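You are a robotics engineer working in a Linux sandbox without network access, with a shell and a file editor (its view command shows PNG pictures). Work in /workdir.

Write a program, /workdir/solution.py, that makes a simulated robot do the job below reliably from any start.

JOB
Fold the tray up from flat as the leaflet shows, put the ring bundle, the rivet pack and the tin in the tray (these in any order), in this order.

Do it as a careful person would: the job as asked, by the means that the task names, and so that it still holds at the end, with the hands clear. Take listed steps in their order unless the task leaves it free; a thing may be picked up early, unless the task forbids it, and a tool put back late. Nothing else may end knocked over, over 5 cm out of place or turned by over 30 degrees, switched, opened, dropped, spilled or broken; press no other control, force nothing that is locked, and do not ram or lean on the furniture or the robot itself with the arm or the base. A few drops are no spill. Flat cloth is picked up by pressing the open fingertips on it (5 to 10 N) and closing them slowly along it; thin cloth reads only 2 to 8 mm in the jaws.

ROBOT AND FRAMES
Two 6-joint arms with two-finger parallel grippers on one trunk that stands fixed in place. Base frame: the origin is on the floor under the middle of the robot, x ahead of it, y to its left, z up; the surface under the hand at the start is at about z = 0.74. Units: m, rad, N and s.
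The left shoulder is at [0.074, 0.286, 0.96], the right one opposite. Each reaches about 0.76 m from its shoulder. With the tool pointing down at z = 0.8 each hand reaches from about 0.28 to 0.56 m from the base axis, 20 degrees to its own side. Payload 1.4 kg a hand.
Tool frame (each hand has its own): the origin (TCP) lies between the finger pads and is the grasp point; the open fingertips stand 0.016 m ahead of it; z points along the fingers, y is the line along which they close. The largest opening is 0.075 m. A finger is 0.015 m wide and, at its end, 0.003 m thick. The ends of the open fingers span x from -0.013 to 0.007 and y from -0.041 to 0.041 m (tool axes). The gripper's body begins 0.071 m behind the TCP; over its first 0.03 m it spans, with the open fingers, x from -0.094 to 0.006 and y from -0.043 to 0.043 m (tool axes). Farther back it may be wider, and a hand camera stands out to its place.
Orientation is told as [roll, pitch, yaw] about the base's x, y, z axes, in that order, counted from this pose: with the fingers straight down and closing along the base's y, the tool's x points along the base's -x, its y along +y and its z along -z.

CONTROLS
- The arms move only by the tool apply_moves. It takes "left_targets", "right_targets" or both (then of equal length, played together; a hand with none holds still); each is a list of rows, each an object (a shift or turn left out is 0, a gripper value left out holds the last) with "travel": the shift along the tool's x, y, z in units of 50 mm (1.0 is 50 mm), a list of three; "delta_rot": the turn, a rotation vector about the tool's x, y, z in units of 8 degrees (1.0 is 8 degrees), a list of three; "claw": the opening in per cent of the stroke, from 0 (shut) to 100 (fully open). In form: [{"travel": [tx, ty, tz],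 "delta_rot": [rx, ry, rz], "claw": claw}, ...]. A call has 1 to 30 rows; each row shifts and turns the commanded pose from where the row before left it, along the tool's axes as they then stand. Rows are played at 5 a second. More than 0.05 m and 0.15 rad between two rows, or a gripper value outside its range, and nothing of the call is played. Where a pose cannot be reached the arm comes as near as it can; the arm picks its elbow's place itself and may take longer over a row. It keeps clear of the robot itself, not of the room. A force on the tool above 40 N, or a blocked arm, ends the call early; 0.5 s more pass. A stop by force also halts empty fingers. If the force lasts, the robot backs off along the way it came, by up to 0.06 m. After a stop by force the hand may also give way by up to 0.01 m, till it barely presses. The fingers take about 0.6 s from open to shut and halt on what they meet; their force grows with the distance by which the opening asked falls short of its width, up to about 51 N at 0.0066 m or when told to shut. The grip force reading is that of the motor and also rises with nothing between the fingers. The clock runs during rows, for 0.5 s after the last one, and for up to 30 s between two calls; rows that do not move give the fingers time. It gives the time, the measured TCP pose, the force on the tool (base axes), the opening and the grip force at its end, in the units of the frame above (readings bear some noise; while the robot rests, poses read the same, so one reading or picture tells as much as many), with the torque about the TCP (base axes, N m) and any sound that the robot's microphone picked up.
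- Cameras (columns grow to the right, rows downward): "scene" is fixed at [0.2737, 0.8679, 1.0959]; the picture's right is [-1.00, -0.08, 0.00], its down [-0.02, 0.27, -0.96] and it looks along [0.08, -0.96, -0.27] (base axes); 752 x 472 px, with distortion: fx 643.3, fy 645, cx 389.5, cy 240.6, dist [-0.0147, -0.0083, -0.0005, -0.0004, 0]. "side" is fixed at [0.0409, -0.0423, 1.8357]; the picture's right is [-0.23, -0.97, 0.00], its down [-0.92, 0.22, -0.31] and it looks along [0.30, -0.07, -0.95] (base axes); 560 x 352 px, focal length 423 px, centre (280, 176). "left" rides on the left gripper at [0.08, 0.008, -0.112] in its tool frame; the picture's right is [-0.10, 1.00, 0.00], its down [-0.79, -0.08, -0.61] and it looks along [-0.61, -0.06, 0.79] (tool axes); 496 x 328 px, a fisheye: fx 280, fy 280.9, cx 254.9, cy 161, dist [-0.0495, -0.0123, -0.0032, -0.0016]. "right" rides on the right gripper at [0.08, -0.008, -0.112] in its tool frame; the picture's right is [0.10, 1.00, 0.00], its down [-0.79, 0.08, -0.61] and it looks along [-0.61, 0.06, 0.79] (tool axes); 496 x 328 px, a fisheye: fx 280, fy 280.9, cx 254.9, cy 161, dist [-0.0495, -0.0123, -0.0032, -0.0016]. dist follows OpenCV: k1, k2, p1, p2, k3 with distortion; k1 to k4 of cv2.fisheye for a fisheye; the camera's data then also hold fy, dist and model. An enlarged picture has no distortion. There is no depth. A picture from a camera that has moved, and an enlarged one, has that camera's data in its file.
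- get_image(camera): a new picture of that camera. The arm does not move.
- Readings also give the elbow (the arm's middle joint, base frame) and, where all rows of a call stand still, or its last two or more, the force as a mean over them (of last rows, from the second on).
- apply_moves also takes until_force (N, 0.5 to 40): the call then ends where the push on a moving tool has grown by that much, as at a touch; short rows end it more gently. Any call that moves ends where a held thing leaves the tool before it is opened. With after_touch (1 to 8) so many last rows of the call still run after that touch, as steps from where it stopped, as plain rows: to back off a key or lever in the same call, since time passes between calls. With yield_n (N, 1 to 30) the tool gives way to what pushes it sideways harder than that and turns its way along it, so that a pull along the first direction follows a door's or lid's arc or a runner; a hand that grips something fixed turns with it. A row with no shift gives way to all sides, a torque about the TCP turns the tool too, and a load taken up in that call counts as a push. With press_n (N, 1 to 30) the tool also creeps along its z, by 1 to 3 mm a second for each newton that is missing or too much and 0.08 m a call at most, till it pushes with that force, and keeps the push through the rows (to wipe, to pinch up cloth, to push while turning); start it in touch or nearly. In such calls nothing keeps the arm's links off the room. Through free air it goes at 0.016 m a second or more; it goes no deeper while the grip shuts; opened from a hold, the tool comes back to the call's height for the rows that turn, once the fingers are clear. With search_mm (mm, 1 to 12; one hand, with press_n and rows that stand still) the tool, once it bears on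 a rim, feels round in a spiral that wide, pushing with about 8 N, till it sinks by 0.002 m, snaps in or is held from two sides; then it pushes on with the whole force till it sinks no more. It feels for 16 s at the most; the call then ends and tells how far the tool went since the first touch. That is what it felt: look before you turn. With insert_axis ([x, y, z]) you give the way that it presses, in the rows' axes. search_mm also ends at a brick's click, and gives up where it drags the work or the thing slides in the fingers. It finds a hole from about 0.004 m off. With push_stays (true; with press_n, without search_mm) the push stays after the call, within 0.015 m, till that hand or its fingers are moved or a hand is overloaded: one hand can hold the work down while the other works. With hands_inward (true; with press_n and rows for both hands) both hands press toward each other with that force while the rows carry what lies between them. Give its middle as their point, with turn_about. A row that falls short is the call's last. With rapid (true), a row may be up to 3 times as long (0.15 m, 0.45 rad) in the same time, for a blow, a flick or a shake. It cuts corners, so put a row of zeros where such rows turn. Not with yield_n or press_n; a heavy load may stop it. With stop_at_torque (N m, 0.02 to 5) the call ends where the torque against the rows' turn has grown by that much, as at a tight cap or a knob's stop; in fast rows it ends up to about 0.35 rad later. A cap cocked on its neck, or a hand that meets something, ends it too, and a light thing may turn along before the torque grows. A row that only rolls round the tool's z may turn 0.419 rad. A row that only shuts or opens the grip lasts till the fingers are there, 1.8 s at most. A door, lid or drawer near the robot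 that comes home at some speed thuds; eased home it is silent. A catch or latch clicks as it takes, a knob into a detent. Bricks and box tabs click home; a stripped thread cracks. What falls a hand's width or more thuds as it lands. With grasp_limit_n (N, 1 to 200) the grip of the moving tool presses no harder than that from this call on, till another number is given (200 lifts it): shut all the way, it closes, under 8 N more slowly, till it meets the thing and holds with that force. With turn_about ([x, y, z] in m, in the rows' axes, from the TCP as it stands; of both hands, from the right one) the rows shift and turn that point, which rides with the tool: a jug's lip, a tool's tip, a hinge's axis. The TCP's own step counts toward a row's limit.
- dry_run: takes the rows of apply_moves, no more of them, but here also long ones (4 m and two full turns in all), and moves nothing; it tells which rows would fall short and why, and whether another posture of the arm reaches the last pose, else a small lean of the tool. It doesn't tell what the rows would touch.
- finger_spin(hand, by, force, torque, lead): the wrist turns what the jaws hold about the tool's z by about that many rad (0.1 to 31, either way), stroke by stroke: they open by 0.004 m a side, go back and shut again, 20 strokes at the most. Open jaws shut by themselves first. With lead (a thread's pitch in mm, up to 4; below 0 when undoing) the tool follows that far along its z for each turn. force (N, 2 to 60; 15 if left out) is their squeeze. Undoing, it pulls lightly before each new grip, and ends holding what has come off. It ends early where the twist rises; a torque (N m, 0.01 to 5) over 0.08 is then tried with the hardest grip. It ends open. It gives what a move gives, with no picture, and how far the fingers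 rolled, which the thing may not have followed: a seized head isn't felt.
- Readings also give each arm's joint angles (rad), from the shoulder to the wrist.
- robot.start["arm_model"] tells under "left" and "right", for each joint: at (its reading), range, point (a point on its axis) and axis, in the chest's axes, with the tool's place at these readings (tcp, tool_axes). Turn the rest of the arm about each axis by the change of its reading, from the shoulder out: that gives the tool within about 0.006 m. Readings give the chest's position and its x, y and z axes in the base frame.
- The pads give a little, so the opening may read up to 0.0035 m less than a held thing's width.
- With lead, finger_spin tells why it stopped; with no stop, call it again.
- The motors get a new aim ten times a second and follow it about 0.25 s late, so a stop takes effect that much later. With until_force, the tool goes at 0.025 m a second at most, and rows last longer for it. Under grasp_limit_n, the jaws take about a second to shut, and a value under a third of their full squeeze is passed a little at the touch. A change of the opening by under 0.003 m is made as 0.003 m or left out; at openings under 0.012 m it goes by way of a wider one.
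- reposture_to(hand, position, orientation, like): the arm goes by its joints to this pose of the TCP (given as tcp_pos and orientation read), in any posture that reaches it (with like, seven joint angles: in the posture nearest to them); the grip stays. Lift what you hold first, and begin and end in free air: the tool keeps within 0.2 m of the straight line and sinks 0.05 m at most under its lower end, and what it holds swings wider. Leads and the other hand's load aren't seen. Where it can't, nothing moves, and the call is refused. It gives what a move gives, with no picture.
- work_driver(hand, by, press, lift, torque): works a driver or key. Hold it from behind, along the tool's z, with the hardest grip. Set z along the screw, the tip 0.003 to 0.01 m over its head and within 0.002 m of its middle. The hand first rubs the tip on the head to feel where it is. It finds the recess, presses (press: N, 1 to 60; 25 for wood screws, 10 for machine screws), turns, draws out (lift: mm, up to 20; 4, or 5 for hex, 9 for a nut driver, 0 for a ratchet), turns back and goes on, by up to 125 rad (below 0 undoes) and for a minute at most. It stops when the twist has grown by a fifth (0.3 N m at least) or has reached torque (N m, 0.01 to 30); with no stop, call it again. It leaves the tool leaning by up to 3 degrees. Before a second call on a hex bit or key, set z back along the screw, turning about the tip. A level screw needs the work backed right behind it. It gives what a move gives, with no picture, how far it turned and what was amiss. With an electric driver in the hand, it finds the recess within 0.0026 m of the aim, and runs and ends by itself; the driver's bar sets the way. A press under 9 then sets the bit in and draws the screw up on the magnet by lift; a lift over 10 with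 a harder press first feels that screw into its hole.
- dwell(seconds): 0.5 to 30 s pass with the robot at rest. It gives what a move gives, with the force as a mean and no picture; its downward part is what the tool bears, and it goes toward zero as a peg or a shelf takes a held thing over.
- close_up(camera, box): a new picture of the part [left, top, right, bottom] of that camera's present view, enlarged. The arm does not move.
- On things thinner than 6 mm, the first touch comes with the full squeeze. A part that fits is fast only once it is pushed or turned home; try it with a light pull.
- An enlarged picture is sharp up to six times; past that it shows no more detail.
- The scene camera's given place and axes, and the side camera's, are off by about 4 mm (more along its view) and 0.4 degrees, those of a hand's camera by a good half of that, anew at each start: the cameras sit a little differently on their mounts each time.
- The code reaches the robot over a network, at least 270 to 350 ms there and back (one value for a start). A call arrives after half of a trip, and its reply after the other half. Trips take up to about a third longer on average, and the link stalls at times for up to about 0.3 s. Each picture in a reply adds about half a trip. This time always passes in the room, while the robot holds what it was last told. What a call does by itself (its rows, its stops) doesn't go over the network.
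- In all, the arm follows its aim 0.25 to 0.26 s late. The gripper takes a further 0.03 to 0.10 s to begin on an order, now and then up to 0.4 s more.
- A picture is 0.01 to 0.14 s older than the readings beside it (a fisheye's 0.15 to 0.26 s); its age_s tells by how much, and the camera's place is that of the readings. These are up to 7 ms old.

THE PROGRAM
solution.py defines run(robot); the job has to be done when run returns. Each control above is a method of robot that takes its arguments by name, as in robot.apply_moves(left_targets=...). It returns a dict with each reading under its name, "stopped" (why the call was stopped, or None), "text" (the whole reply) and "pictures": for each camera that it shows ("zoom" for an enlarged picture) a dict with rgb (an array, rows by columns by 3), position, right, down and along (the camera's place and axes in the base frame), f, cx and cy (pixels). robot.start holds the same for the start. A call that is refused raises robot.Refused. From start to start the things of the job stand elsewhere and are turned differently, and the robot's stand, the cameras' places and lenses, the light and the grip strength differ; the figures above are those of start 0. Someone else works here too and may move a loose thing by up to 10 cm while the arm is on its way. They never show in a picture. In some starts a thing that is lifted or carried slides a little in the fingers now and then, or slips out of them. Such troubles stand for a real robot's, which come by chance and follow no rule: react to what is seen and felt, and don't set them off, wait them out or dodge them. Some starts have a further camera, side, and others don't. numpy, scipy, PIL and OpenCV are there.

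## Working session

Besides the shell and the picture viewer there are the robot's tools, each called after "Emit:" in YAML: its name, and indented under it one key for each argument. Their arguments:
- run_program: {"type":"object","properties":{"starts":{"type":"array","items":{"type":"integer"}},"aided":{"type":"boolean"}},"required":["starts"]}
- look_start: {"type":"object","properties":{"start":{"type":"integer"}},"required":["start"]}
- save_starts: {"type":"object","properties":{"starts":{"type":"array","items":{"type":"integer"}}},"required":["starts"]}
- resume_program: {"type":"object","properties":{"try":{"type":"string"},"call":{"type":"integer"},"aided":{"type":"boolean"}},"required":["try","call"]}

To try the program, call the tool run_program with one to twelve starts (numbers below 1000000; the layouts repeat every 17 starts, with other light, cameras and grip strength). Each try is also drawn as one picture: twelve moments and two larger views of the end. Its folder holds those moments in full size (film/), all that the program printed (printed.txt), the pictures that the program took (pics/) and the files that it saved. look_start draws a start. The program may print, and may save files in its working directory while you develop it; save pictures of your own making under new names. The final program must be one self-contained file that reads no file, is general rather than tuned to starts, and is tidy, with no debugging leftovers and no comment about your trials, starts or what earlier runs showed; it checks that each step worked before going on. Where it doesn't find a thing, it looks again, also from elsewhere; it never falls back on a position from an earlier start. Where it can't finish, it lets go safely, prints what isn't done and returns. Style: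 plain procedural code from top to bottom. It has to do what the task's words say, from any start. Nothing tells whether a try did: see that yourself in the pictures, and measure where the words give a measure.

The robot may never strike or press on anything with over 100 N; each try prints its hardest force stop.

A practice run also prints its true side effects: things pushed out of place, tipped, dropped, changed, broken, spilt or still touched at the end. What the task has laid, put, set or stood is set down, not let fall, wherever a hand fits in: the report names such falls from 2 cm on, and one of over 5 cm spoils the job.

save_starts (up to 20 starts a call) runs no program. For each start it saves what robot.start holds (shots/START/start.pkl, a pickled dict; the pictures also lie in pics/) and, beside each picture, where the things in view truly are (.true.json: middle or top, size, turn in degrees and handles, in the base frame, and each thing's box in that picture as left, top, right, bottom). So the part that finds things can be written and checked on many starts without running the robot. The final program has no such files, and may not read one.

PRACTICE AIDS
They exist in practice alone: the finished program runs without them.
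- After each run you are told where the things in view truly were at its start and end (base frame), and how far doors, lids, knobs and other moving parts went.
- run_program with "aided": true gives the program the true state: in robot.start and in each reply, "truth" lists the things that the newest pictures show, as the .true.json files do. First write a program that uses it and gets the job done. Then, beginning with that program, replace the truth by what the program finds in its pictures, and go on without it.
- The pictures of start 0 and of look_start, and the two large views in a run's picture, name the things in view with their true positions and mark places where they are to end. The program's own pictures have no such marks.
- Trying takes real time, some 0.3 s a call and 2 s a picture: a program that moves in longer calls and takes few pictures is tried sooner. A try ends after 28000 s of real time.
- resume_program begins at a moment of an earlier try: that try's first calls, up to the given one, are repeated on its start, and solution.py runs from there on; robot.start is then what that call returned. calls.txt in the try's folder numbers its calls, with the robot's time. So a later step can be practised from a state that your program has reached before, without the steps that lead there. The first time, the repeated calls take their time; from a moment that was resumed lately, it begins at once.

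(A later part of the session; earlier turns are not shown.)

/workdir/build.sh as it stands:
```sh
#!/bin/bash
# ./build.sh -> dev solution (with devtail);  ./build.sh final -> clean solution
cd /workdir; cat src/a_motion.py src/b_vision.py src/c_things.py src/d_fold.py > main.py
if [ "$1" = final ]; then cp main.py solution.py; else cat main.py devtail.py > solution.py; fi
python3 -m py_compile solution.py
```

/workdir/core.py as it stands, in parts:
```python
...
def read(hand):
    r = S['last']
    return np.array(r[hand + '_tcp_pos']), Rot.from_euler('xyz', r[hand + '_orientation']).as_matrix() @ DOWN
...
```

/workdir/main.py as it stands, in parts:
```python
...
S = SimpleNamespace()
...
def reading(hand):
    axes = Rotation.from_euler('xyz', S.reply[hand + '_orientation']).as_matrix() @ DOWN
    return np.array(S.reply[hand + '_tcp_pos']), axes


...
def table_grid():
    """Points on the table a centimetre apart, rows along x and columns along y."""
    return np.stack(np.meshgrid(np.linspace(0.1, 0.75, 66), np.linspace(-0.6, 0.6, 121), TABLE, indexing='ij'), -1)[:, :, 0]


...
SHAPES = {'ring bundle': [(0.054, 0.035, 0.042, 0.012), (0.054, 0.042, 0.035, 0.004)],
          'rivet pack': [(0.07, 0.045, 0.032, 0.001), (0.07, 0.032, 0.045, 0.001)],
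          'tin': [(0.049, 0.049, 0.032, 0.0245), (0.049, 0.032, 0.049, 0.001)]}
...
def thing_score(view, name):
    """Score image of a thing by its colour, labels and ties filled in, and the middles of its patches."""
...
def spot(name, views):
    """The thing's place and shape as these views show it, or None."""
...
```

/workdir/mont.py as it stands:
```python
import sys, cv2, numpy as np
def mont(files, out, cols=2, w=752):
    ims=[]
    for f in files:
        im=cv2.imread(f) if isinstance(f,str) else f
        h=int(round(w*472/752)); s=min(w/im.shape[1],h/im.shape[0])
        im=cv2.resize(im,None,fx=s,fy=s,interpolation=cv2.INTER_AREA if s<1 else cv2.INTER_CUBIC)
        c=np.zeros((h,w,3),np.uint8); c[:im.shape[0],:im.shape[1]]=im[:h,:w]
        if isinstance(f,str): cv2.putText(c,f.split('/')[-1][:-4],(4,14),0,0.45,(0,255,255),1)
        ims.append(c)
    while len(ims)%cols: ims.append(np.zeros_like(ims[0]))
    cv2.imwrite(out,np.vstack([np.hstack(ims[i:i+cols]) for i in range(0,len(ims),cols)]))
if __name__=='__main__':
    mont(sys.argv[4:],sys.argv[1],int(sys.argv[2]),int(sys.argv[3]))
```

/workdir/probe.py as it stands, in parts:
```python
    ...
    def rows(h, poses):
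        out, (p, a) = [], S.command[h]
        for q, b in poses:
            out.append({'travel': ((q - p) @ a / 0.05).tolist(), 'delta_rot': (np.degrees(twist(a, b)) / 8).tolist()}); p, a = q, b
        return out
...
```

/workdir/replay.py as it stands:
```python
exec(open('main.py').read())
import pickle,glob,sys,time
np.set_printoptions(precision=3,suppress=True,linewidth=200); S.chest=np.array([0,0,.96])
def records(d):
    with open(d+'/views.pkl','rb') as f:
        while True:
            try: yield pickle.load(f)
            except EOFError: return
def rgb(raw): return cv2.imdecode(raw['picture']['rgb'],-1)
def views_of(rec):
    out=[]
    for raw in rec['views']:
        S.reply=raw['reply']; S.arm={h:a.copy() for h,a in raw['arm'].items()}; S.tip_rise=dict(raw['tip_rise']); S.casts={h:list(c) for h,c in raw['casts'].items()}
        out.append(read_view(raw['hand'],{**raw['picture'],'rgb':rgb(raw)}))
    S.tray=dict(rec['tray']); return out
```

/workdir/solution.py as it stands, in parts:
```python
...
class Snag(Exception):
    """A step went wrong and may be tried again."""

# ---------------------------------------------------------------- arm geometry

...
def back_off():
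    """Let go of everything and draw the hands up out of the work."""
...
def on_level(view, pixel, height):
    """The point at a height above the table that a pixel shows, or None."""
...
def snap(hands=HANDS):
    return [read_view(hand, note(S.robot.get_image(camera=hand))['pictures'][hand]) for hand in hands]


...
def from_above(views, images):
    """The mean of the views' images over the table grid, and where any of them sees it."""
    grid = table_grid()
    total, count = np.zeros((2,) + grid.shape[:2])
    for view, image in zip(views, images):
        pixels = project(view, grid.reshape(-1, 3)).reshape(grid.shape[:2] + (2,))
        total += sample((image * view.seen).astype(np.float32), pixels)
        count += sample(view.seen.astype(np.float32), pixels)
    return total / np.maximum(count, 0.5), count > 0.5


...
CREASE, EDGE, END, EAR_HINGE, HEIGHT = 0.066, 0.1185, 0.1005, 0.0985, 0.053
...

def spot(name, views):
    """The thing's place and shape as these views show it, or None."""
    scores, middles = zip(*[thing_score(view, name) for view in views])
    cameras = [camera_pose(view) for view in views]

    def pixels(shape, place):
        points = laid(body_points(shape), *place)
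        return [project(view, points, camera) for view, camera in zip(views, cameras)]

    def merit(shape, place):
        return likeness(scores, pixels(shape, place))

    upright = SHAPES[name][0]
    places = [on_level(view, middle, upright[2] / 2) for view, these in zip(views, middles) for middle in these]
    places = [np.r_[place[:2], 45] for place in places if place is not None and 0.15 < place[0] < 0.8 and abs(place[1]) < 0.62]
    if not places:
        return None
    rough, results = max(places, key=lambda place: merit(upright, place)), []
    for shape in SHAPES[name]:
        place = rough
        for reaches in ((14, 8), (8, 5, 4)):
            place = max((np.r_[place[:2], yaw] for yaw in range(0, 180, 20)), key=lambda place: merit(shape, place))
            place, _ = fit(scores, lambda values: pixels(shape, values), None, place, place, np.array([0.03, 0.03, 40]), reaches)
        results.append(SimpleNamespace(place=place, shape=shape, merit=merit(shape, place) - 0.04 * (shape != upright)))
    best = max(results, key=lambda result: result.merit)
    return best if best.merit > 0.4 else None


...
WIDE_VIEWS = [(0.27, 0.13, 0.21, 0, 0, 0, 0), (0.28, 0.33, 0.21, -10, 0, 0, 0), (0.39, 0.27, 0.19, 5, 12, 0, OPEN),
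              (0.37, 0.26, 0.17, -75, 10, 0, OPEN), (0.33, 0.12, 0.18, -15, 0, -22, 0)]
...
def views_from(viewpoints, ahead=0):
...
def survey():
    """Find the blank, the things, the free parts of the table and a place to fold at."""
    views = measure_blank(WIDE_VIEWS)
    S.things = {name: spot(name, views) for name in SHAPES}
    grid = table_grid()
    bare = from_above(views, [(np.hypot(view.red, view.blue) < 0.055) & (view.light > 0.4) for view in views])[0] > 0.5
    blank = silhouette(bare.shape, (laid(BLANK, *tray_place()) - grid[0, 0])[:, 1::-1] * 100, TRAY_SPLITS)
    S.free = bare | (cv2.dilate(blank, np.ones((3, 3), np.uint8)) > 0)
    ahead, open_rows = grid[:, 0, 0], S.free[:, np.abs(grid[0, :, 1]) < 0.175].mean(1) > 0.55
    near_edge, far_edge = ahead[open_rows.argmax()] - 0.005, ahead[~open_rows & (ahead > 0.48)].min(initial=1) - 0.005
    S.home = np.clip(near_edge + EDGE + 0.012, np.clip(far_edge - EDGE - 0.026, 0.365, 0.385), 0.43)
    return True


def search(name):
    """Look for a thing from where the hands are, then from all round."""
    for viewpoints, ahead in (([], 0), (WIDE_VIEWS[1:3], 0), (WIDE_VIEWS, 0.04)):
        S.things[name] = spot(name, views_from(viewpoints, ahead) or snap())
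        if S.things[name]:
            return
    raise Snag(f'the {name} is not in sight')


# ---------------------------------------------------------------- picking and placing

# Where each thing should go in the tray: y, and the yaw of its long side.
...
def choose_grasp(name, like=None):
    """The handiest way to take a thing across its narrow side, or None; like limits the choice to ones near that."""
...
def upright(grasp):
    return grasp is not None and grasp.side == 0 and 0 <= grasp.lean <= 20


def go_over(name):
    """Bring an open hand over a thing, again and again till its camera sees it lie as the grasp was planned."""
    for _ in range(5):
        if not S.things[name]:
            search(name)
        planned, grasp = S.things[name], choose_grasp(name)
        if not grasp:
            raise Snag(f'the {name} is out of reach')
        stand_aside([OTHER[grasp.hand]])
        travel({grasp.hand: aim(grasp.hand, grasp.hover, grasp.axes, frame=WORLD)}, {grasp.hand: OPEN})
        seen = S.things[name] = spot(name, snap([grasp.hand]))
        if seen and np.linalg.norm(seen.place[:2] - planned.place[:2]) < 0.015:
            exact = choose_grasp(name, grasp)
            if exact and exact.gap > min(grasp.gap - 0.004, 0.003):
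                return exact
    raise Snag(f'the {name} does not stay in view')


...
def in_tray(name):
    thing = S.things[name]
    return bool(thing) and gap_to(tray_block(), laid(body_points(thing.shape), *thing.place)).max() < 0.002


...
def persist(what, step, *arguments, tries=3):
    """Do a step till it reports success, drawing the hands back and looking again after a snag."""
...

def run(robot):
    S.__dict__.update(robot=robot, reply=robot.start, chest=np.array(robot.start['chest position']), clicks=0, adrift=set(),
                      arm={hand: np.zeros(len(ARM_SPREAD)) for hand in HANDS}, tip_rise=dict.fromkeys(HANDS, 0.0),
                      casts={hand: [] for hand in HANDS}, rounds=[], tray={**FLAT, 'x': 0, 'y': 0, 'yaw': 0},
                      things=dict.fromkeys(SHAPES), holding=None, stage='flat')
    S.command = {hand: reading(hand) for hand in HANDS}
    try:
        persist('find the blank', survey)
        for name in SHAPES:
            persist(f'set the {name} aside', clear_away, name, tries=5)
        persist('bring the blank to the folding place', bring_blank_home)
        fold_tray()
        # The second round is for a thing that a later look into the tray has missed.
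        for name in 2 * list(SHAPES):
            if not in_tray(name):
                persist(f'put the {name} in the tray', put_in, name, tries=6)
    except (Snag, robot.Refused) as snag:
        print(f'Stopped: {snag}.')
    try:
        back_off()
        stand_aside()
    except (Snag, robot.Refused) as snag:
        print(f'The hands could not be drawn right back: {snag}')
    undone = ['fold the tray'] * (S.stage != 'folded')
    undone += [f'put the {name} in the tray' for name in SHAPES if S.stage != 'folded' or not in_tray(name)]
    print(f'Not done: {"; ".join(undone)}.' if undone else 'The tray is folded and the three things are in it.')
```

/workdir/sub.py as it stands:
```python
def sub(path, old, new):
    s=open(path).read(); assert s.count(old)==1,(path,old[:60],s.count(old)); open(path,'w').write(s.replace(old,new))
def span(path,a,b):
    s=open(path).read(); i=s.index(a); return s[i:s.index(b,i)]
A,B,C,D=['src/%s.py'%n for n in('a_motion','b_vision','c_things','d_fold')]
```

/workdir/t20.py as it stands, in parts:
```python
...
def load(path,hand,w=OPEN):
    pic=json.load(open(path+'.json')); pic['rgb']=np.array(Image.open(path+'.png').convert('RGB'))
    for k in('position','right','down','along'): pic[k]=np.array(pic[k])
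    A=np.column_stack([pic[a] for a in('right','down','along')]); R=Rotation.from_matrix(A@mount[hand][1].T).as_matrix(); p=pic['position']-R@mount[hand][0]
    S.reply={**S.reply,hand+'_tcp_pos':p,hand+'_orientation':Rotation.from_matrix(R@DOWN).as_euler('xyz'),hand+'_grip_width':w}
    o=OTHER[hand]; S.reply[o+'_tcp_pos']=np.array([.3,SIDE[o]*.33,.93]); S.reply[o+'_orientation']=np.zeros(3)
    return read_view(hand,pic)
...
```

View /workdir/pics/m.png

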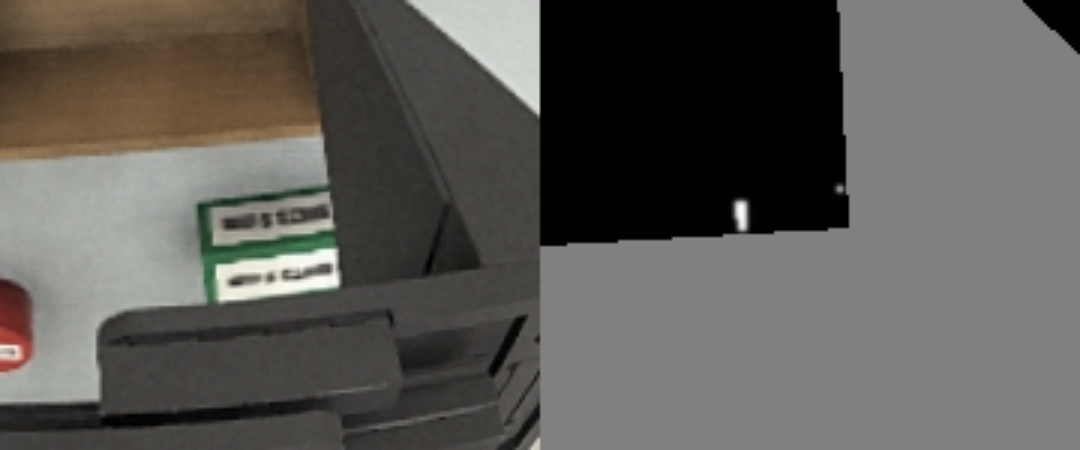

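```bash
cd /workdir && cat > t22.py <<'EOF'
exec(open('t20.py').read().split("if __name__")[0])
for f,h in (('336_left','left'),('339_right','right'),('331_left','left')): load('runs/064_start2005/pics/'+f,h)
v=load('runs/064_start2005/pics/350_left','left')
im=cv2.imread('runs/064_start2005/pics/350_left.png'); out=[np.clip(im*2.5,0,255).astype(np.uint8)]
for n in SHAPES:
    sc,m=thing_score(v,n); print(n,m); out.append(np.dstack([(sc*127+128).astype(np.uint8)]*3))
print(im[20:50:6,15:45:6][...,::-1].reshape(-1,3).mean(0), v.red[30:40,25:35].mean(), v.blue[30:40,25:35].mean(), v.light[30:40,25:35].mean())
cv2.imwrite('pics/m.png',np.vstack([np.hstack(out[:2]),np.hstack(out[2:])]))
v=load('runs/064_start2005/pics/339_right','right'); sc,m=thing_score(v,'rivet pack'); g=(v.red<-.2)&(v.blue<-.1)&(sc>0)
print('pack',[np.percentile(a[g],[5,50,95]) for a in(v.red,v.blue,v.light)])
EOF
python3 t22.py; ls runs/06[12]*/views.pkl runs/055*/views.pkl | wc -l; nproc; df -h . | tail -1
```

```text
ring bundle [array([ 73.5, 311.5]), array([248.,  39.]), array([ 64.5, 141.5])]
rivet pack [array([29., 36.])]
tin []
[37.76 45.56 38.04] -0.15469085 -0.15232117 0.20118552
pack [array([-0.602, -0.519, -0.27 ]), array([-0.374, -0.332, -0.218]), array([0.214, 0.337, 0.444])]
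36
2
/dev/vda        252G  4.3G   77G   6% /
```

View /workdir/pics/m.png

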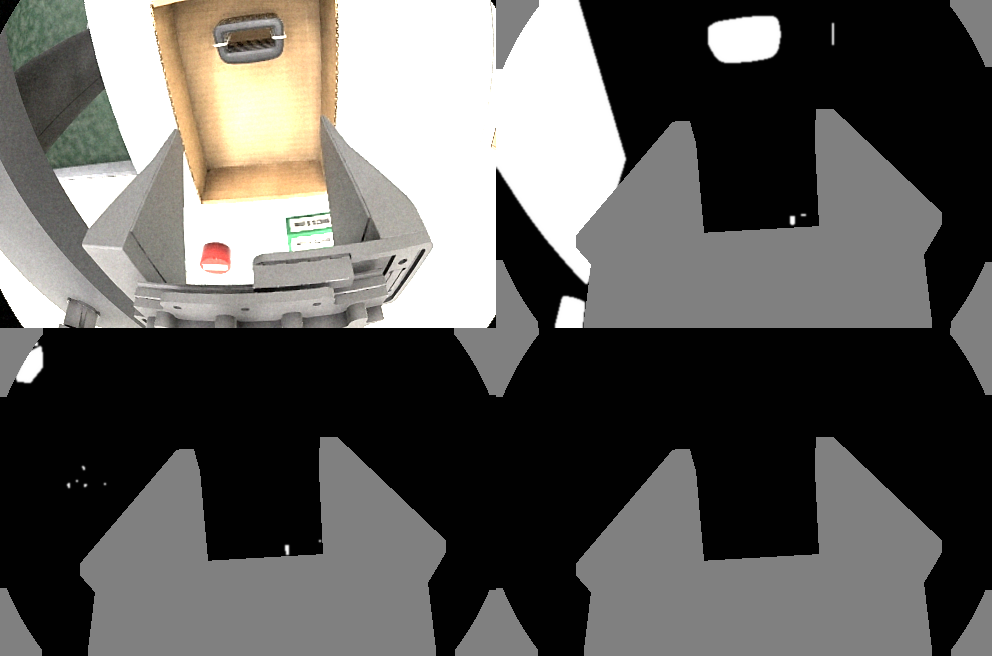

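```bash
cd /workdir && cat > t23.py <<'EOF'
exec(open('replay.py').read())
runs=sorted(glob.glob('runs/06[12]_*'))+sorted(glob.glob('runs/055_*'))
part=int(sys.argv[1]); out=[]
for d in runs[part::2]:
    st=pickle.load(open(sorted(glob.glob(d+'/state_*.pkl'))[-1],'rb'))
    ahead=table_grid()[:,0,0]; rows=st['free'][:,np.abs(table_grid()[0,:,1])<.175].mean(1)>.55
    S.near_edge=ahead[rows.argmax()]-.005; S.free=st['free']
    done=set(); last={}
    for rec in records(d):
        last.update(rec['truth'])
        if rec['kind']=='cal' and not done: done.add(0); continue
        if rec['kind']=='look' and rec['tray']['inner','right']<45: continue
        S.stage='folded' if rec['tray']['inner','right']>45 else 'flat'
        for raw,v in zip(rec['views'],views_of(rec)):
            if raw['n'] in done: continue
            done.add(raw['n'])
            for n in SHAPES:
                s=spot(n,[v]); t=last.get(n)
                if s:
                    e=np.linalg.norm(s.place[:2]-t['centre'][:2]) if t else 9
                    out.append((d,raw['n'],n,s.place,s.merit,e,S.near_edge))
                    if e>.03: print(d[5:],raw['n'],raw['hand'],n,s.place,'m%.2f e%.0f edge %.3f'%(s.merit,e*1000,S.near_edge),flush=True)
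pickle.dump(out,open('fp%d.pkl'%part,'wb')); print('finds',len(out))
EOF
export OMP_NUM_THREADS=1 OPENBLAS_NUM_THREADS=1; (timeout 560 python3 t23.py 0 > fp0.txt 2>&1 & timeout 560 python3 t23.py 1 > fp1.txt 2>&1; wait); wc -l fp0.txt fp1.txt; cat fp0.txt fp1.txt | head -70
```

```text
  193 fp0.txt
  262 fp1.txt
  455 total
061_start201 3 right ring bundle [ 0.343  0.357 72.992] m0.74 e33 edge 0.255
061_start201 5 left rivet pack [  0.58   -0.013 125.676] m0.63 e39 edge 0.255
061_start201 14 left ring bundle [ 0.225  0.022 86.408] m0.48 e385 edge 0.255
061_start201 29 left ring bundle [ 0.233  0.017 89.371] m0.73 e388 edge 0.255
061_start201 38 left ring bundle [ 0.234  0.017 94.123] m0.78 e387 edge 0.255
061_start201 42 right ring bundle [ 0.234  0.036 90.591] m0.74 e369 edge 0.255
061_start201 280 left ring bundle [  0.43    0.051 105.338] m0.64 e47 edge 0.255
061_start201 299 left rivet pack [ 0.424 -0.054 97.677] m0.78 e32 edge 0.255
061_start201 311 right tin [  0.379   0.064 156.066] m0.58 e65 edge 0.255
061_start205 2 left rivet pack [  0.335  -0.308 137.07 ] m0.62 e47 edge 0.145
061_start205 2 left tin [ 0.482 -0.194 86.446] m0.68 e41 edge 0.145
061_start205 3 right ring bundle [ 0.473  0.383 25.669] m0.74 e54 edge 0.145
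061_start205 5 left rivet pack [ 0.309 -0.312 47.009] m0.59 e73 edge 0.145
061_start205 5 left tin [ 0.462 -0.187 89.608] m0.61 e60 edge 0.145
061_start205 6 right ring bundle [ 0.497  0.369 57.573] m0.69 e79 edge 0.145
061_start205 8 left tin [ 0.465 -0.172  7.655] m0.71 e59 edge 0.145
061_start205 14 left rivet pack [  0.344  -0.313 134.654] m0.66 e38 edge 0.145
061_start205 15 right ring bundle [  0.46    0.385 104.372] m0.74 e42 edge 0.145
061_start205 278 left ring bundle [  0.429   0.056 101.808] m0.67 e47 edge 0.145
061_start205 290 right ring bundle [  0.481  -0.048 149.948] m0.87 e145 edge 0.145
061_start205 290 right rivet pack [  0.436  -0.044 141.312] m0.52 e41 edge 0.145
061_start205 301 right tin [ 0.384  0.047 38.037] m0.79 e31 edge 0.145
061_start214 3 right ring bundle [ 0.574  0.532 58.691] m0.63 e54 edge 0.195
061_start214 11 left rivet pack [  0.39   -0.149 106.987] m0.59 e33 edge 0.195
061_start214 15 right ring bundle [ 0.559  0.524 81.359] m0.66 e39 edge 0.195
061_start214 273 left ring bundle [ 0.438  0.049 65.013] m0.68 e49 edge 0.195
061_start214 299 right tin [  0.398   0.048 146.152] m0.65 e38 edge 0.195
061_start235 5 left rivet pack [  0.575  -0.012 121.823] m0.68 e44 edge 0.255
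061_start235 5 left tin [ 0.276 -0.153 56.802] m0.63 e32 edge 0.255
061_start235 27 left ring bundle [ 0.234  0.02  92.713] m0.71 e384 edge 0.255
061_start235 36 left ring bundle [ 0.235  0.021 93.94 ] m0.77 e384 edge 0.255
061_start235 40 right ring bundle [  0.251   0.033 120.   ] m0.41 e367 edge 0.255
061_start235 42 left tin [ 0.288 -0.252 25.119] m0.46 e35 edge 0.255
061_start235 45 left rivet pack [  0.613   0.009 112.782] m0.78 e32 edge 0.255
061_start235 49 right rivet pack [  0.641  -0.002 102.924] m0.76 e30 edge 0.255
061_start235 266 left ring bundle [ 0.414  0.054 80.789] m0.79 e37 edge 0.255
061_start235 285 left rivet pack [ 0.408 -0.056 84.479] m0.79 e31 edge 0.255
061_start235 297 right tin [  0.382   0.058 136.466] m0.58 e63 edge 0.255
061_start241 2 left tin [  0.34   -0.431 155.798] m0.79 e93 edge 0.225
061_start241 3 right ring bundle [ 0.519  0.254 53.613] m0.69 e31 edge 0.225
061_start241 14 left ring bundle [ 0.531  0.197 78.581] m0.83 e34 edge 0.225
061_start241 14 left tin [  0.331  -0.413 140.669] m0.77 e75 edge 0.225
061_start241 15 right ring bundle [ 0.521  0.255 59.965] m0.65 e32 edge 0.225
061_start241 37 left ring bundle [ 0.23  -0.033 61.145] m0.41 e500 edge 0.225
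061_start241 65 right rivet pack [  0.157  -0.215 135.784] m0.58 e374 edge 0.225
061_start241 295 left ring bundle [  0.445   0.045 157.625] m0.59 e34 edge 0.225
061_start241 319 right tin [ 0.384  0.05  46.544] m0.63 e67 edge 0.225
061_start248 3 right ring bundle [ 0.579  0.538 60.001] m0.60 e61 edge 0.195
061_start248 6 right ring bundle [ 0.188 -0.093 87.824] m0.54 e682 edge 0.195
061_start248 8 left rivet pack [  0.385  -0.151 115.177] m0.48 e35 edge 0.195
061_start248 11 left rivet pack [ 0.384 -0.154 91.569] m0.54 e34 edge 0.195
061_start248 15 right ring bundle [ 0.559  0.519 56.497] m0.63 e35 edge 0.195
061_start248 267 left ring bundle [ 0.428  0.047 60.264] m0.70 e44 edge 0.195
061_start248 286 right ring bundle [ 0.743 -0.06  31.507] m0.49 e370 edge 0.195
061_start248 290 right tin [ 0.38   0.062 74.082] m0.57 e55 edge 0.195
062_start210 2 left rivet pack [ 0.423 -0.199 17.701] m0.91 e39 edge 0.245
062_start210 2 left tin [  0.393  -0.329 126.344] m0.87 e57 edge 0.245
062_start210 5 left rivet pack [ 0.446 -0.208 33.214] m0.42 e61 edge 0.245
062_start210 5 left tin [ 0.401 -0.304 58.114] m0.71 e43 edge 0.245
062_start210 14 left ring bundle [ 0.234 -0.008 96.243] m0.76 e408 edge 0.245
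062_start210 14 left rivet pack [ 0.413 -0.194 18.639] m0.87 e30 edge 0.245
062_start210 14 left tin [ 0.384 -0.328 44.284] m0.85 e51 edge 0.245
062_start210 38 left ring bundle [ 0.227  0.006 88.237] m0.54 e397 edge 0.245
062_start210 47 left ring bundle [ 0.228  0.009 87.694] m0.58 e394 edge 0.245
062_start210 55 left ring bundle [ 0.227  0.01  91.733] m0.55 e394 edge 0.245
062_start210 74 right rivet pack [ 0.168 -0.229 90.11 ] m0.45 e304 edge 0.245
062_start210 293 left ring bundle [ 0.43   0.047 80.501] m0.71 e37 edge 0.245
062_start210 298 left rivet pack [  0.13    0.128 -16.109] m0.69 e583 edge 0.245
062_start210 312 right ring bundle [  0.177  -0.292 108.796] m0.79 e400 edge 0.245
062_start210 316 right tin [ 0.393  0.024 41.36 ] m0.72 e40 edge 0.245
```

```bash
cd /workdir && for r in 1012 1015 1016; do ls runs/064_start$r/pics/*.png | tail -9 | xargs -n1 basename | tr '\n' ' '; echo; done; python3 mont.py pics/m.png 5 300 $(ls runs/064_start1012/pics/*.png | tail -5) $(ls runs/064_start1015/pics/*.png | tail -5) $(ls runs/064_start1016/pics/*.png | tail -10)
```

```text
355_left.png 359_right.png 363_right.png 368_right.png 370_right.png 379_left.png 382_right.png 386_right.png 392_right.png 
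335_right.png 340_right.png 345_right.png 347_right.png 357_left.png 361_right.png 363_right.png 367_right.png 373_right.png 
363_left.png 364_right.png 367_right.png 375_right.png 380_right.png 385_right.png 387_right.png 392_right.png 397_right.png 
```

View /workdir/pics/m.png

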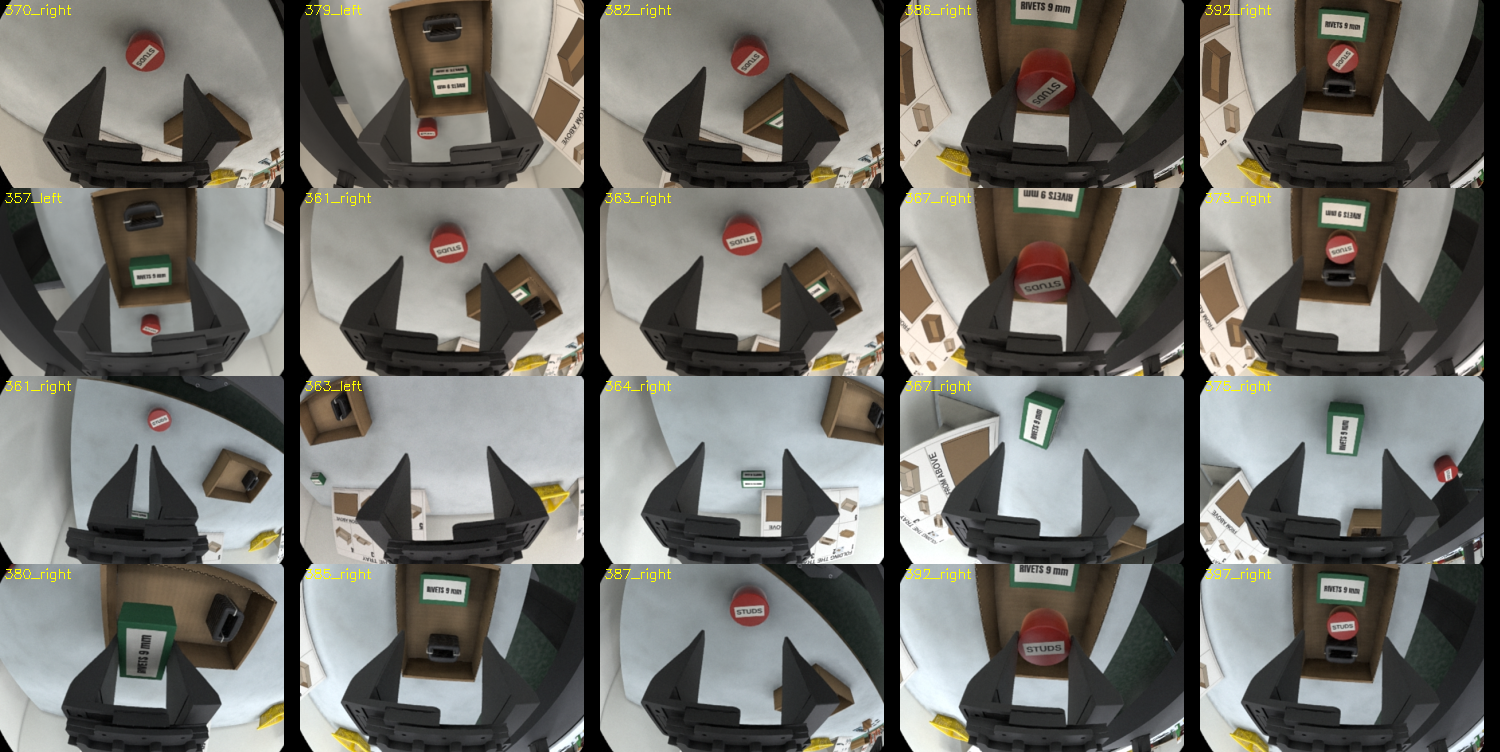

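```bash
cd /workdir && cat > t24.py <<'EOF'
import pickle,numpy as np,collections
o=pickle.load(open('fp0.pkl','rb'))+pickle.load(open('fp1.pkl','rb'))
print(len(o))
good=[r for r in o if r[5]<.1]; bad=[r for r in o if r[5]>=.1]
print('bad',len(bad),collections.Counter(r[2] for r in bad))
print('good min x-edge',sorted(round(r[3][0]-r[6],3) for r in good)[:10])
print('bad x-edge',sorted(round(float(r[3][0]-r[6]),3) for r in bad))
for r in bad:
    if r[3][0]-r[6]>.015: print(r[0][5:],r[1],r[2],r[3].round(3),'m%.2f e%.0f edge %.3f'%(r[4],r[5]*1000,r[6]))
for n in('ring bundle','rivet pack','tin'): print(n,np.percentile([r[4] for r in good if r[2]==n],[1,5,25,50]).round(2))
EOF
python3 t24.py
```

```text
2249
bad 147 Counter({'ring bundle': 101, 'rivet pack': 46})
good min x-edge [np.float64(0.01), np.float64(0.015), np.float64(0.02), np.float64(0.021), np.float64(0.024), np.float64(0.029), np.float64(0.033), np.float64(0.033), np.float64(0.033), np.float64(0.033)]
bad x-edge [-0.128, -0.115, -0.115, -0.114, -0.108, -0.108, -0.102, -0.1, -0.099, -0.099, -0.099, -0.098, -0.098, -0.097, -0.097, -0.096, -0.095, -0.095, -0.091, -0.089, -0.089, -0.089, -0.087, -0.086, -0.086, -0.085, -0.084, -0.081, -0.077, -0.077, -0.076, -0.073, -0.069, -0.068, -0.068, -0.068, -0.06, -0.055, -0.054, -0.051, -0.048, -0.033, -0.031, -0.03, -0.025, -0.025, -0.025, -0.024, -0.024, -0.023, -0.023, -0.023, -0.023, -0.023, -0.023, -0.023, -0.022, -0.022, -0.021, -0.021, -0.021, -0.021, -0.021, -0.021, -0.02, -0.02, -0.02, -0.02, -0.02, -0.02, -0.02, -0.02, -0.02, -0.02, -0.02, -0.019, -0.019, -0.019, -0.019, -0.018, -0.018, -0.018, -0.018, -0.018, -0.018, -0.017, -0.017, -0.016, -0.016, -0.016, -0.016, -0.016, -0.015, -0.015, -0.015, -0.015, -0.015, -0.014, -0.014, -0.014, -0.014, -0.014, -0.014, -0.014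, -0.014, -0.013, -0.013, -0.013, -0.012, -0.011, -0.011, -0.011, -0.011, -0.01, -0.009, -0.009, -0.008, -0.007, -0.007, -0.004, -0.003, -0.002, -0.002, 0.0, 0.004, 0.005, 0.007, 0.008, 0.219, 0.227, 0.232, 0.233, 0.25, 0.252, 0.255, 0.258, 0.288, 0.294, 0.304, 0.311, 0.326, 0.335, 0.336, 0.341, 0.344, 0.411, 0.548]
061_start205 290 ring bundle [ 4.81000e-01 -4.80000e-02  1.49948e+02] m0.87 e145 edge 0.145
061_start248 286 ring bundle [ 0.743 -0.06  31.507] m0.49 e370 edge 0.195
062_start308 288 ring bundle [ 4.77000e-01 -5.80000e-02  1.28354e+02] m0.86 e138 edge 0.245
062_start308 288 rivet pack [ 5.00000e-01 -4.60000e-02  1.20054e+02] m0.66 e117 edge 0.245
055_start0 281 ring bundle [ 4.81000e-01 -5.50000e-02  1.05055e+02] m0.80 e144 edge 0.155
055_start12 304 ring bundle [ 4.89000e-01 -5.10000e-02  1.46338e+02] m0.85 e131 edge 0.185
055_start3 296 ring bundle [ 4.83000e-01 -4.50000e-02  1.42782e+02] m0.85 e121 edge 0.225
055_start5 282 ring bundle [ 4.66000e-01 -5.10000e-02  1.45862e+02] m0.84 e141 edge 0.155
055_start8 312 ring bundle [ 5.1200e-01 -5.6000e-02  5.6556e+01] m0.81 e129 edge 0.285
061_start228 300 ring bundle [ 4.87000e-01 -5.50000e-02  1.46131e+02] m0.86 e134 edge 0.235
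061_start239 304 ring bundle [ 4.890e-01 -4.200e-02  1.639e+02] m0.85 e146 edge 0.145
061_start244 39 ring bundle [4.9500e-01 1.0000e-02 7.5807e+01] m0.54 e391 edge 0.245
062_start306 290 ring bundle [ 4.90000e-01 -4.50000e-02  1.54281e+02] m0.85 e142 edge 0.155
062_start317 283 ring bundle [ 4.83000e-01 -4.00000e-02  1.46874e+02] m0.85 e128 edge 0.195
062_start319 297 ring bundle [ 4.84000e-01 -4.40000e-02  1.49819e+02] m0.87 e141 edge 0.265
055_start11 5 rivet pack [  0.606  -0.389 120.437] m0.52 e106 edge 0.195
055_start11 306 ring bundle [ 0.489 -0.036 -5.176] m0.82 e124 edge 0.195
055_start13 295 ring bundle [ 4.98000e-01 -5.40000e-02  1.46578e+02] m0.88 e150 edge 0.265
055_start9 291 ring bundle [ 4.76000e-01 -5.30000e-02  1.45956e+02] m0.85 e142 edge 0.135
ring bundle [0.45 0.56 0.68 0.75]
rivet pack [0.41 0.46 0.6  0.77]
tin [0.43 0.53 0.69 0.78]
```

```bash
cd /workdir && cat runs/063_start1000/printed.txt | cut -c1-200; python3 mont.py pics/m.png 5 300 $(ls runs/063_start1000/pics/*.png | tail -20); python3 - <<'EOF'
import pickle,numpy as np
o=pickle.load(open('fp0.pkl','rb'))+pickle.load(open('fp1.pkl','rb'))
good=sorted([r for r in o if r[5]<.1],key=lambda r:r[3][0]-r[6])
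for r in good[:8]: print(r[0][5:],r[1],r[2],r[3].round(3),'m%.2f e%.0f edge %.3f'%(r[4],r[5]*1000,r[6]))
E={}
for r in o: E.setdefault(int(r[0].split('start')[1])%17,set()).add(round(float(r[6]),3))
print(sorted(E.items()))
EOF
```

```text
Trouble as I put the rivet pack in the tray: stopped in row 4 (left hand): the held thing left the tool; the commanded pose is now the measured one
Trouble as I put the rivet pack in the tray: stopped in row 4 (left hand): the held thing left the tool; the commanded pose is now the measured one
The tray is folded and the three things are in it.
062_start319 3 ring bundle [ 0.275  0.3   77.631] m0.76 e76 edge 0.265
055_start13 3 ring bundle [ 0.28   0.306 78.357] m0.72 e68 edge 0.265
062_start319 15 ring bundle [ 0.285  0.314 85.082] m0.67 e60 edge 0.265
061_start235 5 tin [ 0.276 -0.153 56.802] m0.63 e32 edge 0.255
055_start13 15 ring bundle [ 0.289  0.321 86.636] m0.64 e53 edge 0.265
061_start201 5 tin [  0.284  -0.154 136.596] m0.71 e24 edge 0.255
061_start235 2 tin [  0.288  -0.164 130.387] m0.76 e16 edge 0.255
061_start235 14 tin [  0.288  -0.165 140.006] m0.76 e16 edge 0.255
[(0, {0.155}), (1, {0.145}), (2, {0.245}), (3, {0.225}), (4, {0.135}), (5, {0.155}), (6, {0.245}), (7, {0.235}), (8, {0.285}), (9, {0.135}), (10, {0.195}), (11, {0.195}), (12, {0.185}), (13, {0.265}), (14, {0.255}), (15, {0.145}), (16, {0.235})]
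```

View /workdir/pics/m.png

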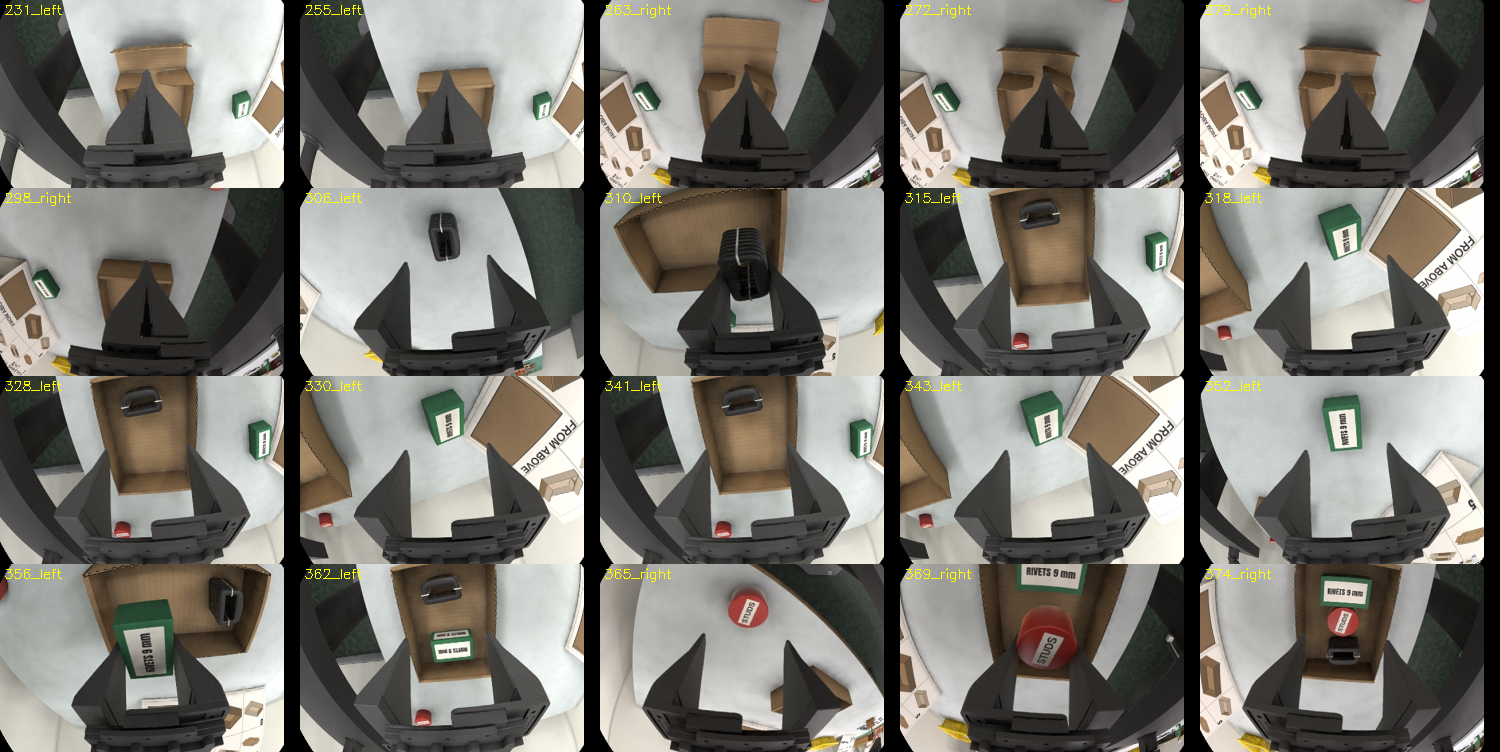

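```bash
cd /workdir && for d in runs/0{55,61,62}_start*; do n=${d##*start}; if [ $((n%17)) = 14 ]; then echo $d; awk '/== put_in \(.rivet/{f=1} /== put_in \(.tin/{f=0} f' $d/log.txt | sed 's/Wn=.*@/@/' | cut -c1-150 | head -14; fi; done; cat > t25.py <<'EOF'
exec(open('t20.py').read().split("if __name__")[0])
for f in('318_left','330_left','343_left'):
    v=load('runs/063_start1000/pics/'+f,'left'); p,R=reading('left'); print(f,p,R[:,2],R[:,1],'side',np.degrees(np.arcsin(R[2,1])))
    s=spot('rivet pack',[v]); print(s)
EOF
python3 t25.py; sed -n '268,300p' runs/063_start1000/calls.txt | tr '\n' ';'
```

```text
runs/061_start201
== put_in ('rivet pack',)  clock 647 call 285
 651 #286 go_over:838      l[587 11 81] F[-10 6 -0] w75 e1 Wf=89 EnL=90 EfL=90 EfR=90 OL=90 TL=88 IL=92 OR=90 TR=88 IR=92 @388 1 3.0  
  SPOT rivet pack 1 620 -18 107.7 m0.95  true 618 -22 107.0 tilt 0
 654 #288 shift:874        l[621 -15 19] F[-6 4 1] w75 e3 Wf=89 EnR=90 EfL=90 EfR=90 OL=90 TL=88 IL=92 OR=90 TR=88 IR=92 @388 1 3.0  
 658 #289 shift:875        l[621 -16 19] F[-1 1 0] w50 e2 Wf=89 EnR=90 EfL=90 EfR=90 OL=90 TL=88 IL=92 OR=90 TR=88 IR=92 @388 1 3.0  
 664 #290 shift:879        l[518 362 32] F[4 2 -2] w47 e3 EnL=90 EnR=90 EfL=90 EfR=90 OL=90 TL=88 IL=92 OR=90 TR=88 IR=92 @388 1 3.0  
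 666 #291 shift:886        l[520 361 15] F[-0 -0 1] w44 e5 EnL=90 EnR=90 EfL=90 EfR=90 OL=90 TL=88 IL=92 OR=90 TR=88 IR=92 @388 1 3.0  
 668 #292 shift:896        l[519 361 13] F[-1 -0 0] w55 e3 Wf=89 EnL=90 EnR=90 EfL=90 EfR=90 OL=90 TL=88 IL=92 OR=90 TR=88 IR=92 @388 1 3.0  
 670 #293 shift:897        l[519 361 87] F[-6 -2 0] w55 e3 EnL=90 EnR=90 EfL=90 EfR=90 OL=90 TL=88 IL=92 OR=90 TR=88 IR=92 @388 1 3.0  
 671 #294 go_over:838      l[516 374 90] F[-2 0 -1] w75 e3 @388 1 3.0  
  SPOT rivet pack 1 517 356 103.3 m0.90  true 520 354 107.0 tilt 0
 676 #296 shift:874        l[518 359 14] F[-1 1 0] w75 e5 Wf=89 EnL=90 EnR=90 EfL=90 EfR=90 OL=90 TL=88 IL=92 OR=90 TR=88 IR=92 @388 1 3.0  
 680 #297 shift:875        l[516 359 12] F[1 -0 0] w44 e3 Wf=89 EnL=90 EnR=90 EfL=90 EfR=90 OL=90 TL=88 IL=92 OR=90 TR=88 IR=92 @388 1 3.0  
 686 #298 shift:879        l[394 -48 81] F[-1 1 -0] w44 e2 @388 1 3.0  
runs/061_start235
== put_in ('rivet pack',)  clock 631 call 271
 634 #272 go_over:838      l[590 13 81] F[1 -0 2] w75 e2 Wf=89 EnL=90 EfL=90 EfR=90 OL=90 TL=88 IL=91 OR=90 TR=88 IR=91 @383 1 -4.0  
  SPOT rivet pack 1 620 -13 108.6 m0.91  true 618 -22 107.0 tilt 0
 638 #274 shift:874        l[621 -14 19] F[-2 2 -0] w75 e2 Wf=89 EnL=90 EfL=90 EfR=90 OL=90 TL=88 IL=91 OR=90 TR=88 IR=91 @383 1 -4.0  
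 641 #275 shift:875        l[622 -15 19] F[0 -0 1] w50 e3 Wf=89 EnR=90 EfL=90 EfR=90 OL=90 TL=88 IL=91 OR=90 TR=88 IR=91 @383 1 -4.0  
 647 #276 shift:879        l[519 359 28] F[-2 0 -1] w46 e5 EnL=90 EnR=90 EfL=90 EfR=90 OL=90 TL=88 IL=91 OR=90 TR=88 IR=91 @383 1 -4.0  
 649 #277 shift:886        l[522 359 19] F[1 -0 4] w44 e9 EnL=90 EnR=90 EfL=90 EfR=90 OL=90 TL=88 IL=91 OR=90 TR=88 IR=91 @383 1 -4.0  
 651 #278 shift:896        l[521 359 19] F[1 -0 0] w56 e9 EnL=90 EnR=90 EfL=90 EfR=90 OL=90 TL=88 IL=91 OR=90 TR=88 IR=91 @383 1 -4.0  
 653 #279 shift:897        l[519 360 83] F[2 0 -2] w56 e7 EnL=90 EnR=90 EfL=90 EfR=90 OL=90 TL=88 IL=91 OR=90 TR=88 IR=91 @383 1 -4.0  
 655 #280 go_over:838      l[516 372 88] F[1 0 0] w75 e1 EnL=90 EnR=90 EfL=90 EfR=90 OL=90 TL=88 IL=91 OR=90 TR=88 IR=91 @383 1 -4.0  
  SPOT rivet pack 1 520 355 108.0 m0.94  true 523 350 108.0 tilt 0
 660 #282 shift:874        l[521 353 11] F[-1 0 0] w75 e2 EnL=90 EnR=90 EfL=90 EfR=90 OL=90 TL=88 IL=91 OR=90 TR=88 IR=91 @383 1 -4.0  
 664 #283 shift:875        l[521 353 10] F[-1 0 0] w44 e2 EnL=90 EnR=90 EfL=90 EfR=90 OL=90 TL=88 IL=91 OR=90 TR=88 IR=91 @383 1 -4.0  
 670 #284 shift:879        l[383 -49 83] F[-2 2 -1] w44 e3 @383 1 -4.0  
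318_left [0.585 0.016 0.836] [ 0.446 -0.369 -0.815] [0.891 0.266 0.367] side 21.51994808031894
namespace(place=array([  0.62 ,  -0.02 , 106.755]), shape=(0.07, 0.045, 0.032, 0.001), merit=np.float64(0.9268946347859051))
330_left [0.584 0.012 0.838] [ 0.441 -0.376 -0.815] [0.895 0.253 0.368] side 21.590752504126886
namespace(place=array([  0.623,  -0.021, 106.197]), shape=(0.07, 0.045, 0.032, 0.001), merit=np.float64(0.9306714932873056))
343_left [0.589 0.015 0.839] [ 0.438 -0.374 -0.817] [0.897 0.246 0.368] side 21.62236358760427
namespace(place=array([  0.626,  -0.021, 105.525]), shape=(0.07, 0.045, 0.032, 0.001), merit=np.float64(0.9244055430862635))
268 624.5 s apply_moves;269 628.6 s apply_moves;270 629.0 s get_image;271 631.9 s apply_moves;272 632.3 s get_image;273 635.1 s apply_moves;274 638.7 s apply_moves;275 644.8 s apply_moves;276 647.1 s apply_moves;277 653.6 s apply_moves;278 655.5 s apply_moves;279 657.7 s apply_moves;280 660.3 s apply_moves;281 661.6 s apply_moves;282 661.9 s get_image;283 665.1 s apply_moves;284 665.4 s get_image;285 668.2 s apply_moves;286 671.5 s apply_moves;287 677.6 s apply_moves;288 680.0 s apply_moves;289 686.2 s apply_moves;290 688.5 s apply_moves;291 690.8 s apply_moves;292 693.4 s apply_moves;293 694.7 s apply_moves;294 695.1 s get_image;295 698.0 s apply_moves;296 698.4 s get_image;297 701.2 s apply_moves;298 704.8 s apply_moves;299 711.0 s apply_moves;300 712.7 s apply_moves;
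```

```bash
cd /workdir && cat > e1.py <<'EOF'
from sub import *
# 1. only places over the table count
sub(B,'''    upright = SHAPES[name][0]
    places = [on_level(view, middle, upright[2] / 2) for view, these in zip(views, middles) for middle in these]
    places = [np.r_[place[:2], 45] for place in places if place is not None and 0.15 < place[0] < 0.8 and abs(place[1]) < 0.62]
''','''    upright = SHAPES[name][0]
    places = [on_level(view, middle, upright[2] / 2) for view, these in zip(views, middles) for middle in these]
    places = [np.r_[place[:2], 45] for place in places if place is not None and on_table(place)]
''')
sub(B,'''    return best if best.merit > 0.4 else None
''','''    return best if best.merit > 0.4 and on_table(best.place) else None
''')
sub(B,'''def spot(name, views):
''','''def on_table(place):
    """Whether a thing could stand there; the floor and the robot beyond the table's edge may have a thing's colour."""
    return max(S.near_edge, 0.15) < place[0] < 0.8 and abs(place[1]) < 0.62


def spot(name, views):
''')
sub(C,'''    S.things = {name: spot(name, views) for name in SHAPES}
    grid = table_grid()
''','''    grid = table_grid()
''')
sub(C,'''    near_edge, far_edge = ahead[open_rows.argmax()] - 0.005, ahead[~open_rows & (ahead > 0.48)].min(initial=1) - 0.005
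    S.home = np.clip(near_edge + EDGE + 0.012, np.clip(far_edge - EDGE - 0.026, 0.365, 0.385), 0.43)
    return True
''','''    S.near_edge, far_edge = ahead[open_rows.argmax()] - 0.005, ahead[~open_rows & (ahead > 0.48)].min(initial=1) - 0.005
    S.home = np.clip(S.near_edge + EDGE + 0.012, np.clip(far_edge - EDGE - 0.026, 0.365, 0.385), 0.43)
    S.things = {name: spot(name, views) for name in SHAPES}
    return True
''')
# 2. a place that no hand reaches is looked at again
sub(C,span(C,'def search(name):','# ------------------------------------------------'),'''def search(name):
    """Look for a thing from where the hands are, then from all round, till it is seen where a hand can take it."""
    for viewpoints, ahead in (([], 0), (WIDE_VIEWS[1:3], 0), (WIDE_VIEWS, 0.04)):
        S.things[name] = spot(name, views_from(viewpoints, ahead) or snap())
        if S.things[name] and choose_grasp(name):
            return
    if not S.things[name]:
        raise Snag(f'the {name} is not in sight')


''')
sub(C,'''        if not S.things[name]:
            search(name)
        planned, grasp = S.things[name], choose_grasp(name)
        if not grasp:
            raise Snag(f'the {name} is out of reach')
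        stand_aside''','''        grasp = S.things[name] and choose_grasp(name)
        if not grasp:
            search(name)
            grasp = choose_grasp(name)
        if not grasp:
            raise Snag(f'the {name} is out of reach')
        planned = S.things[name]
        stand_aside''')
# 3. one thing's trouble does not keep the others out
sub(D,'''        # The second round is for a thing that a later look into the tray has missed.
        for name in 2 * list(SHAPES):
            if not in_tray(name):
                persist(f'put the {name} in the tray', put_in, name, tries=6)
''','''        fill_tray()
''')
sub(D,'''def run(robot):
''','''def fill_tray():
    """Put the things in. The second round is for one that was given up, or that a later look into the tray missed."""
    for name in 2 * list(SHAPES):
        try:
            if not in_tray(name):
                persist(f'put the {name} in the tray', put_in, name, tries=5)
        except Snag as snag:
            print(f'Left for now: {snag}.')
            back_off()
            S.things[name] = None


def run(robot):
''')
EOF
python3 e1.py && ./build.sh final && diff solution_063.py solution.py | grep -c '^[<>]'; export OMP_NUM_THREADS=1 OPENBLAS_NUM_THREADS=1; (timeout 560 python3 t23.py 0 > fp0.txt 2>&1 & timeout 560 python3 t23.py 1 > fp1.txt 2>&1; wait); python3 t24.py | cut -c1-200 | grep -v 'e1[0-9][0-9] '
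```

```text
45
2134
bad 25 Counter({'ring bundle': 22, 'rivet pack': 3})
good min x-edge [np.float64(0.01), np.float64(0.015), np.float64(0.02), np.float64(0.021), np.float64(0.024), np.float64(0.029), np.float64(0.033), np.float64(0.033), np.float64(0.033), np.float64(0.0
bad x-edge [0.0, 0.003, 0.004, 0.005, 0.007, 0.008, 0.219, 0.227, 0.232, 0.233, 0.25, 0.252, 0.255, 0.258, 0.288, 0.294, 0.304, 0.311, 0.326, 0.335, 0.336, 0.341, 0.344, 0.411, 0.548]
061_start248 286 ring bundle [ 0.743 -0.06  31.507] m0.49 e370 edge 0.195
061_start244 39 ring bundle [4.9500e-01 1.0000e-02 7.5807e+01] m0.54 e391 edge 0.245
ring bundle [0.45 0.56 0.68 0.75]
rivet pack [0.41 0.46 0.6  0.76]
tin [0.43 0.53 0.69 0.78]
```

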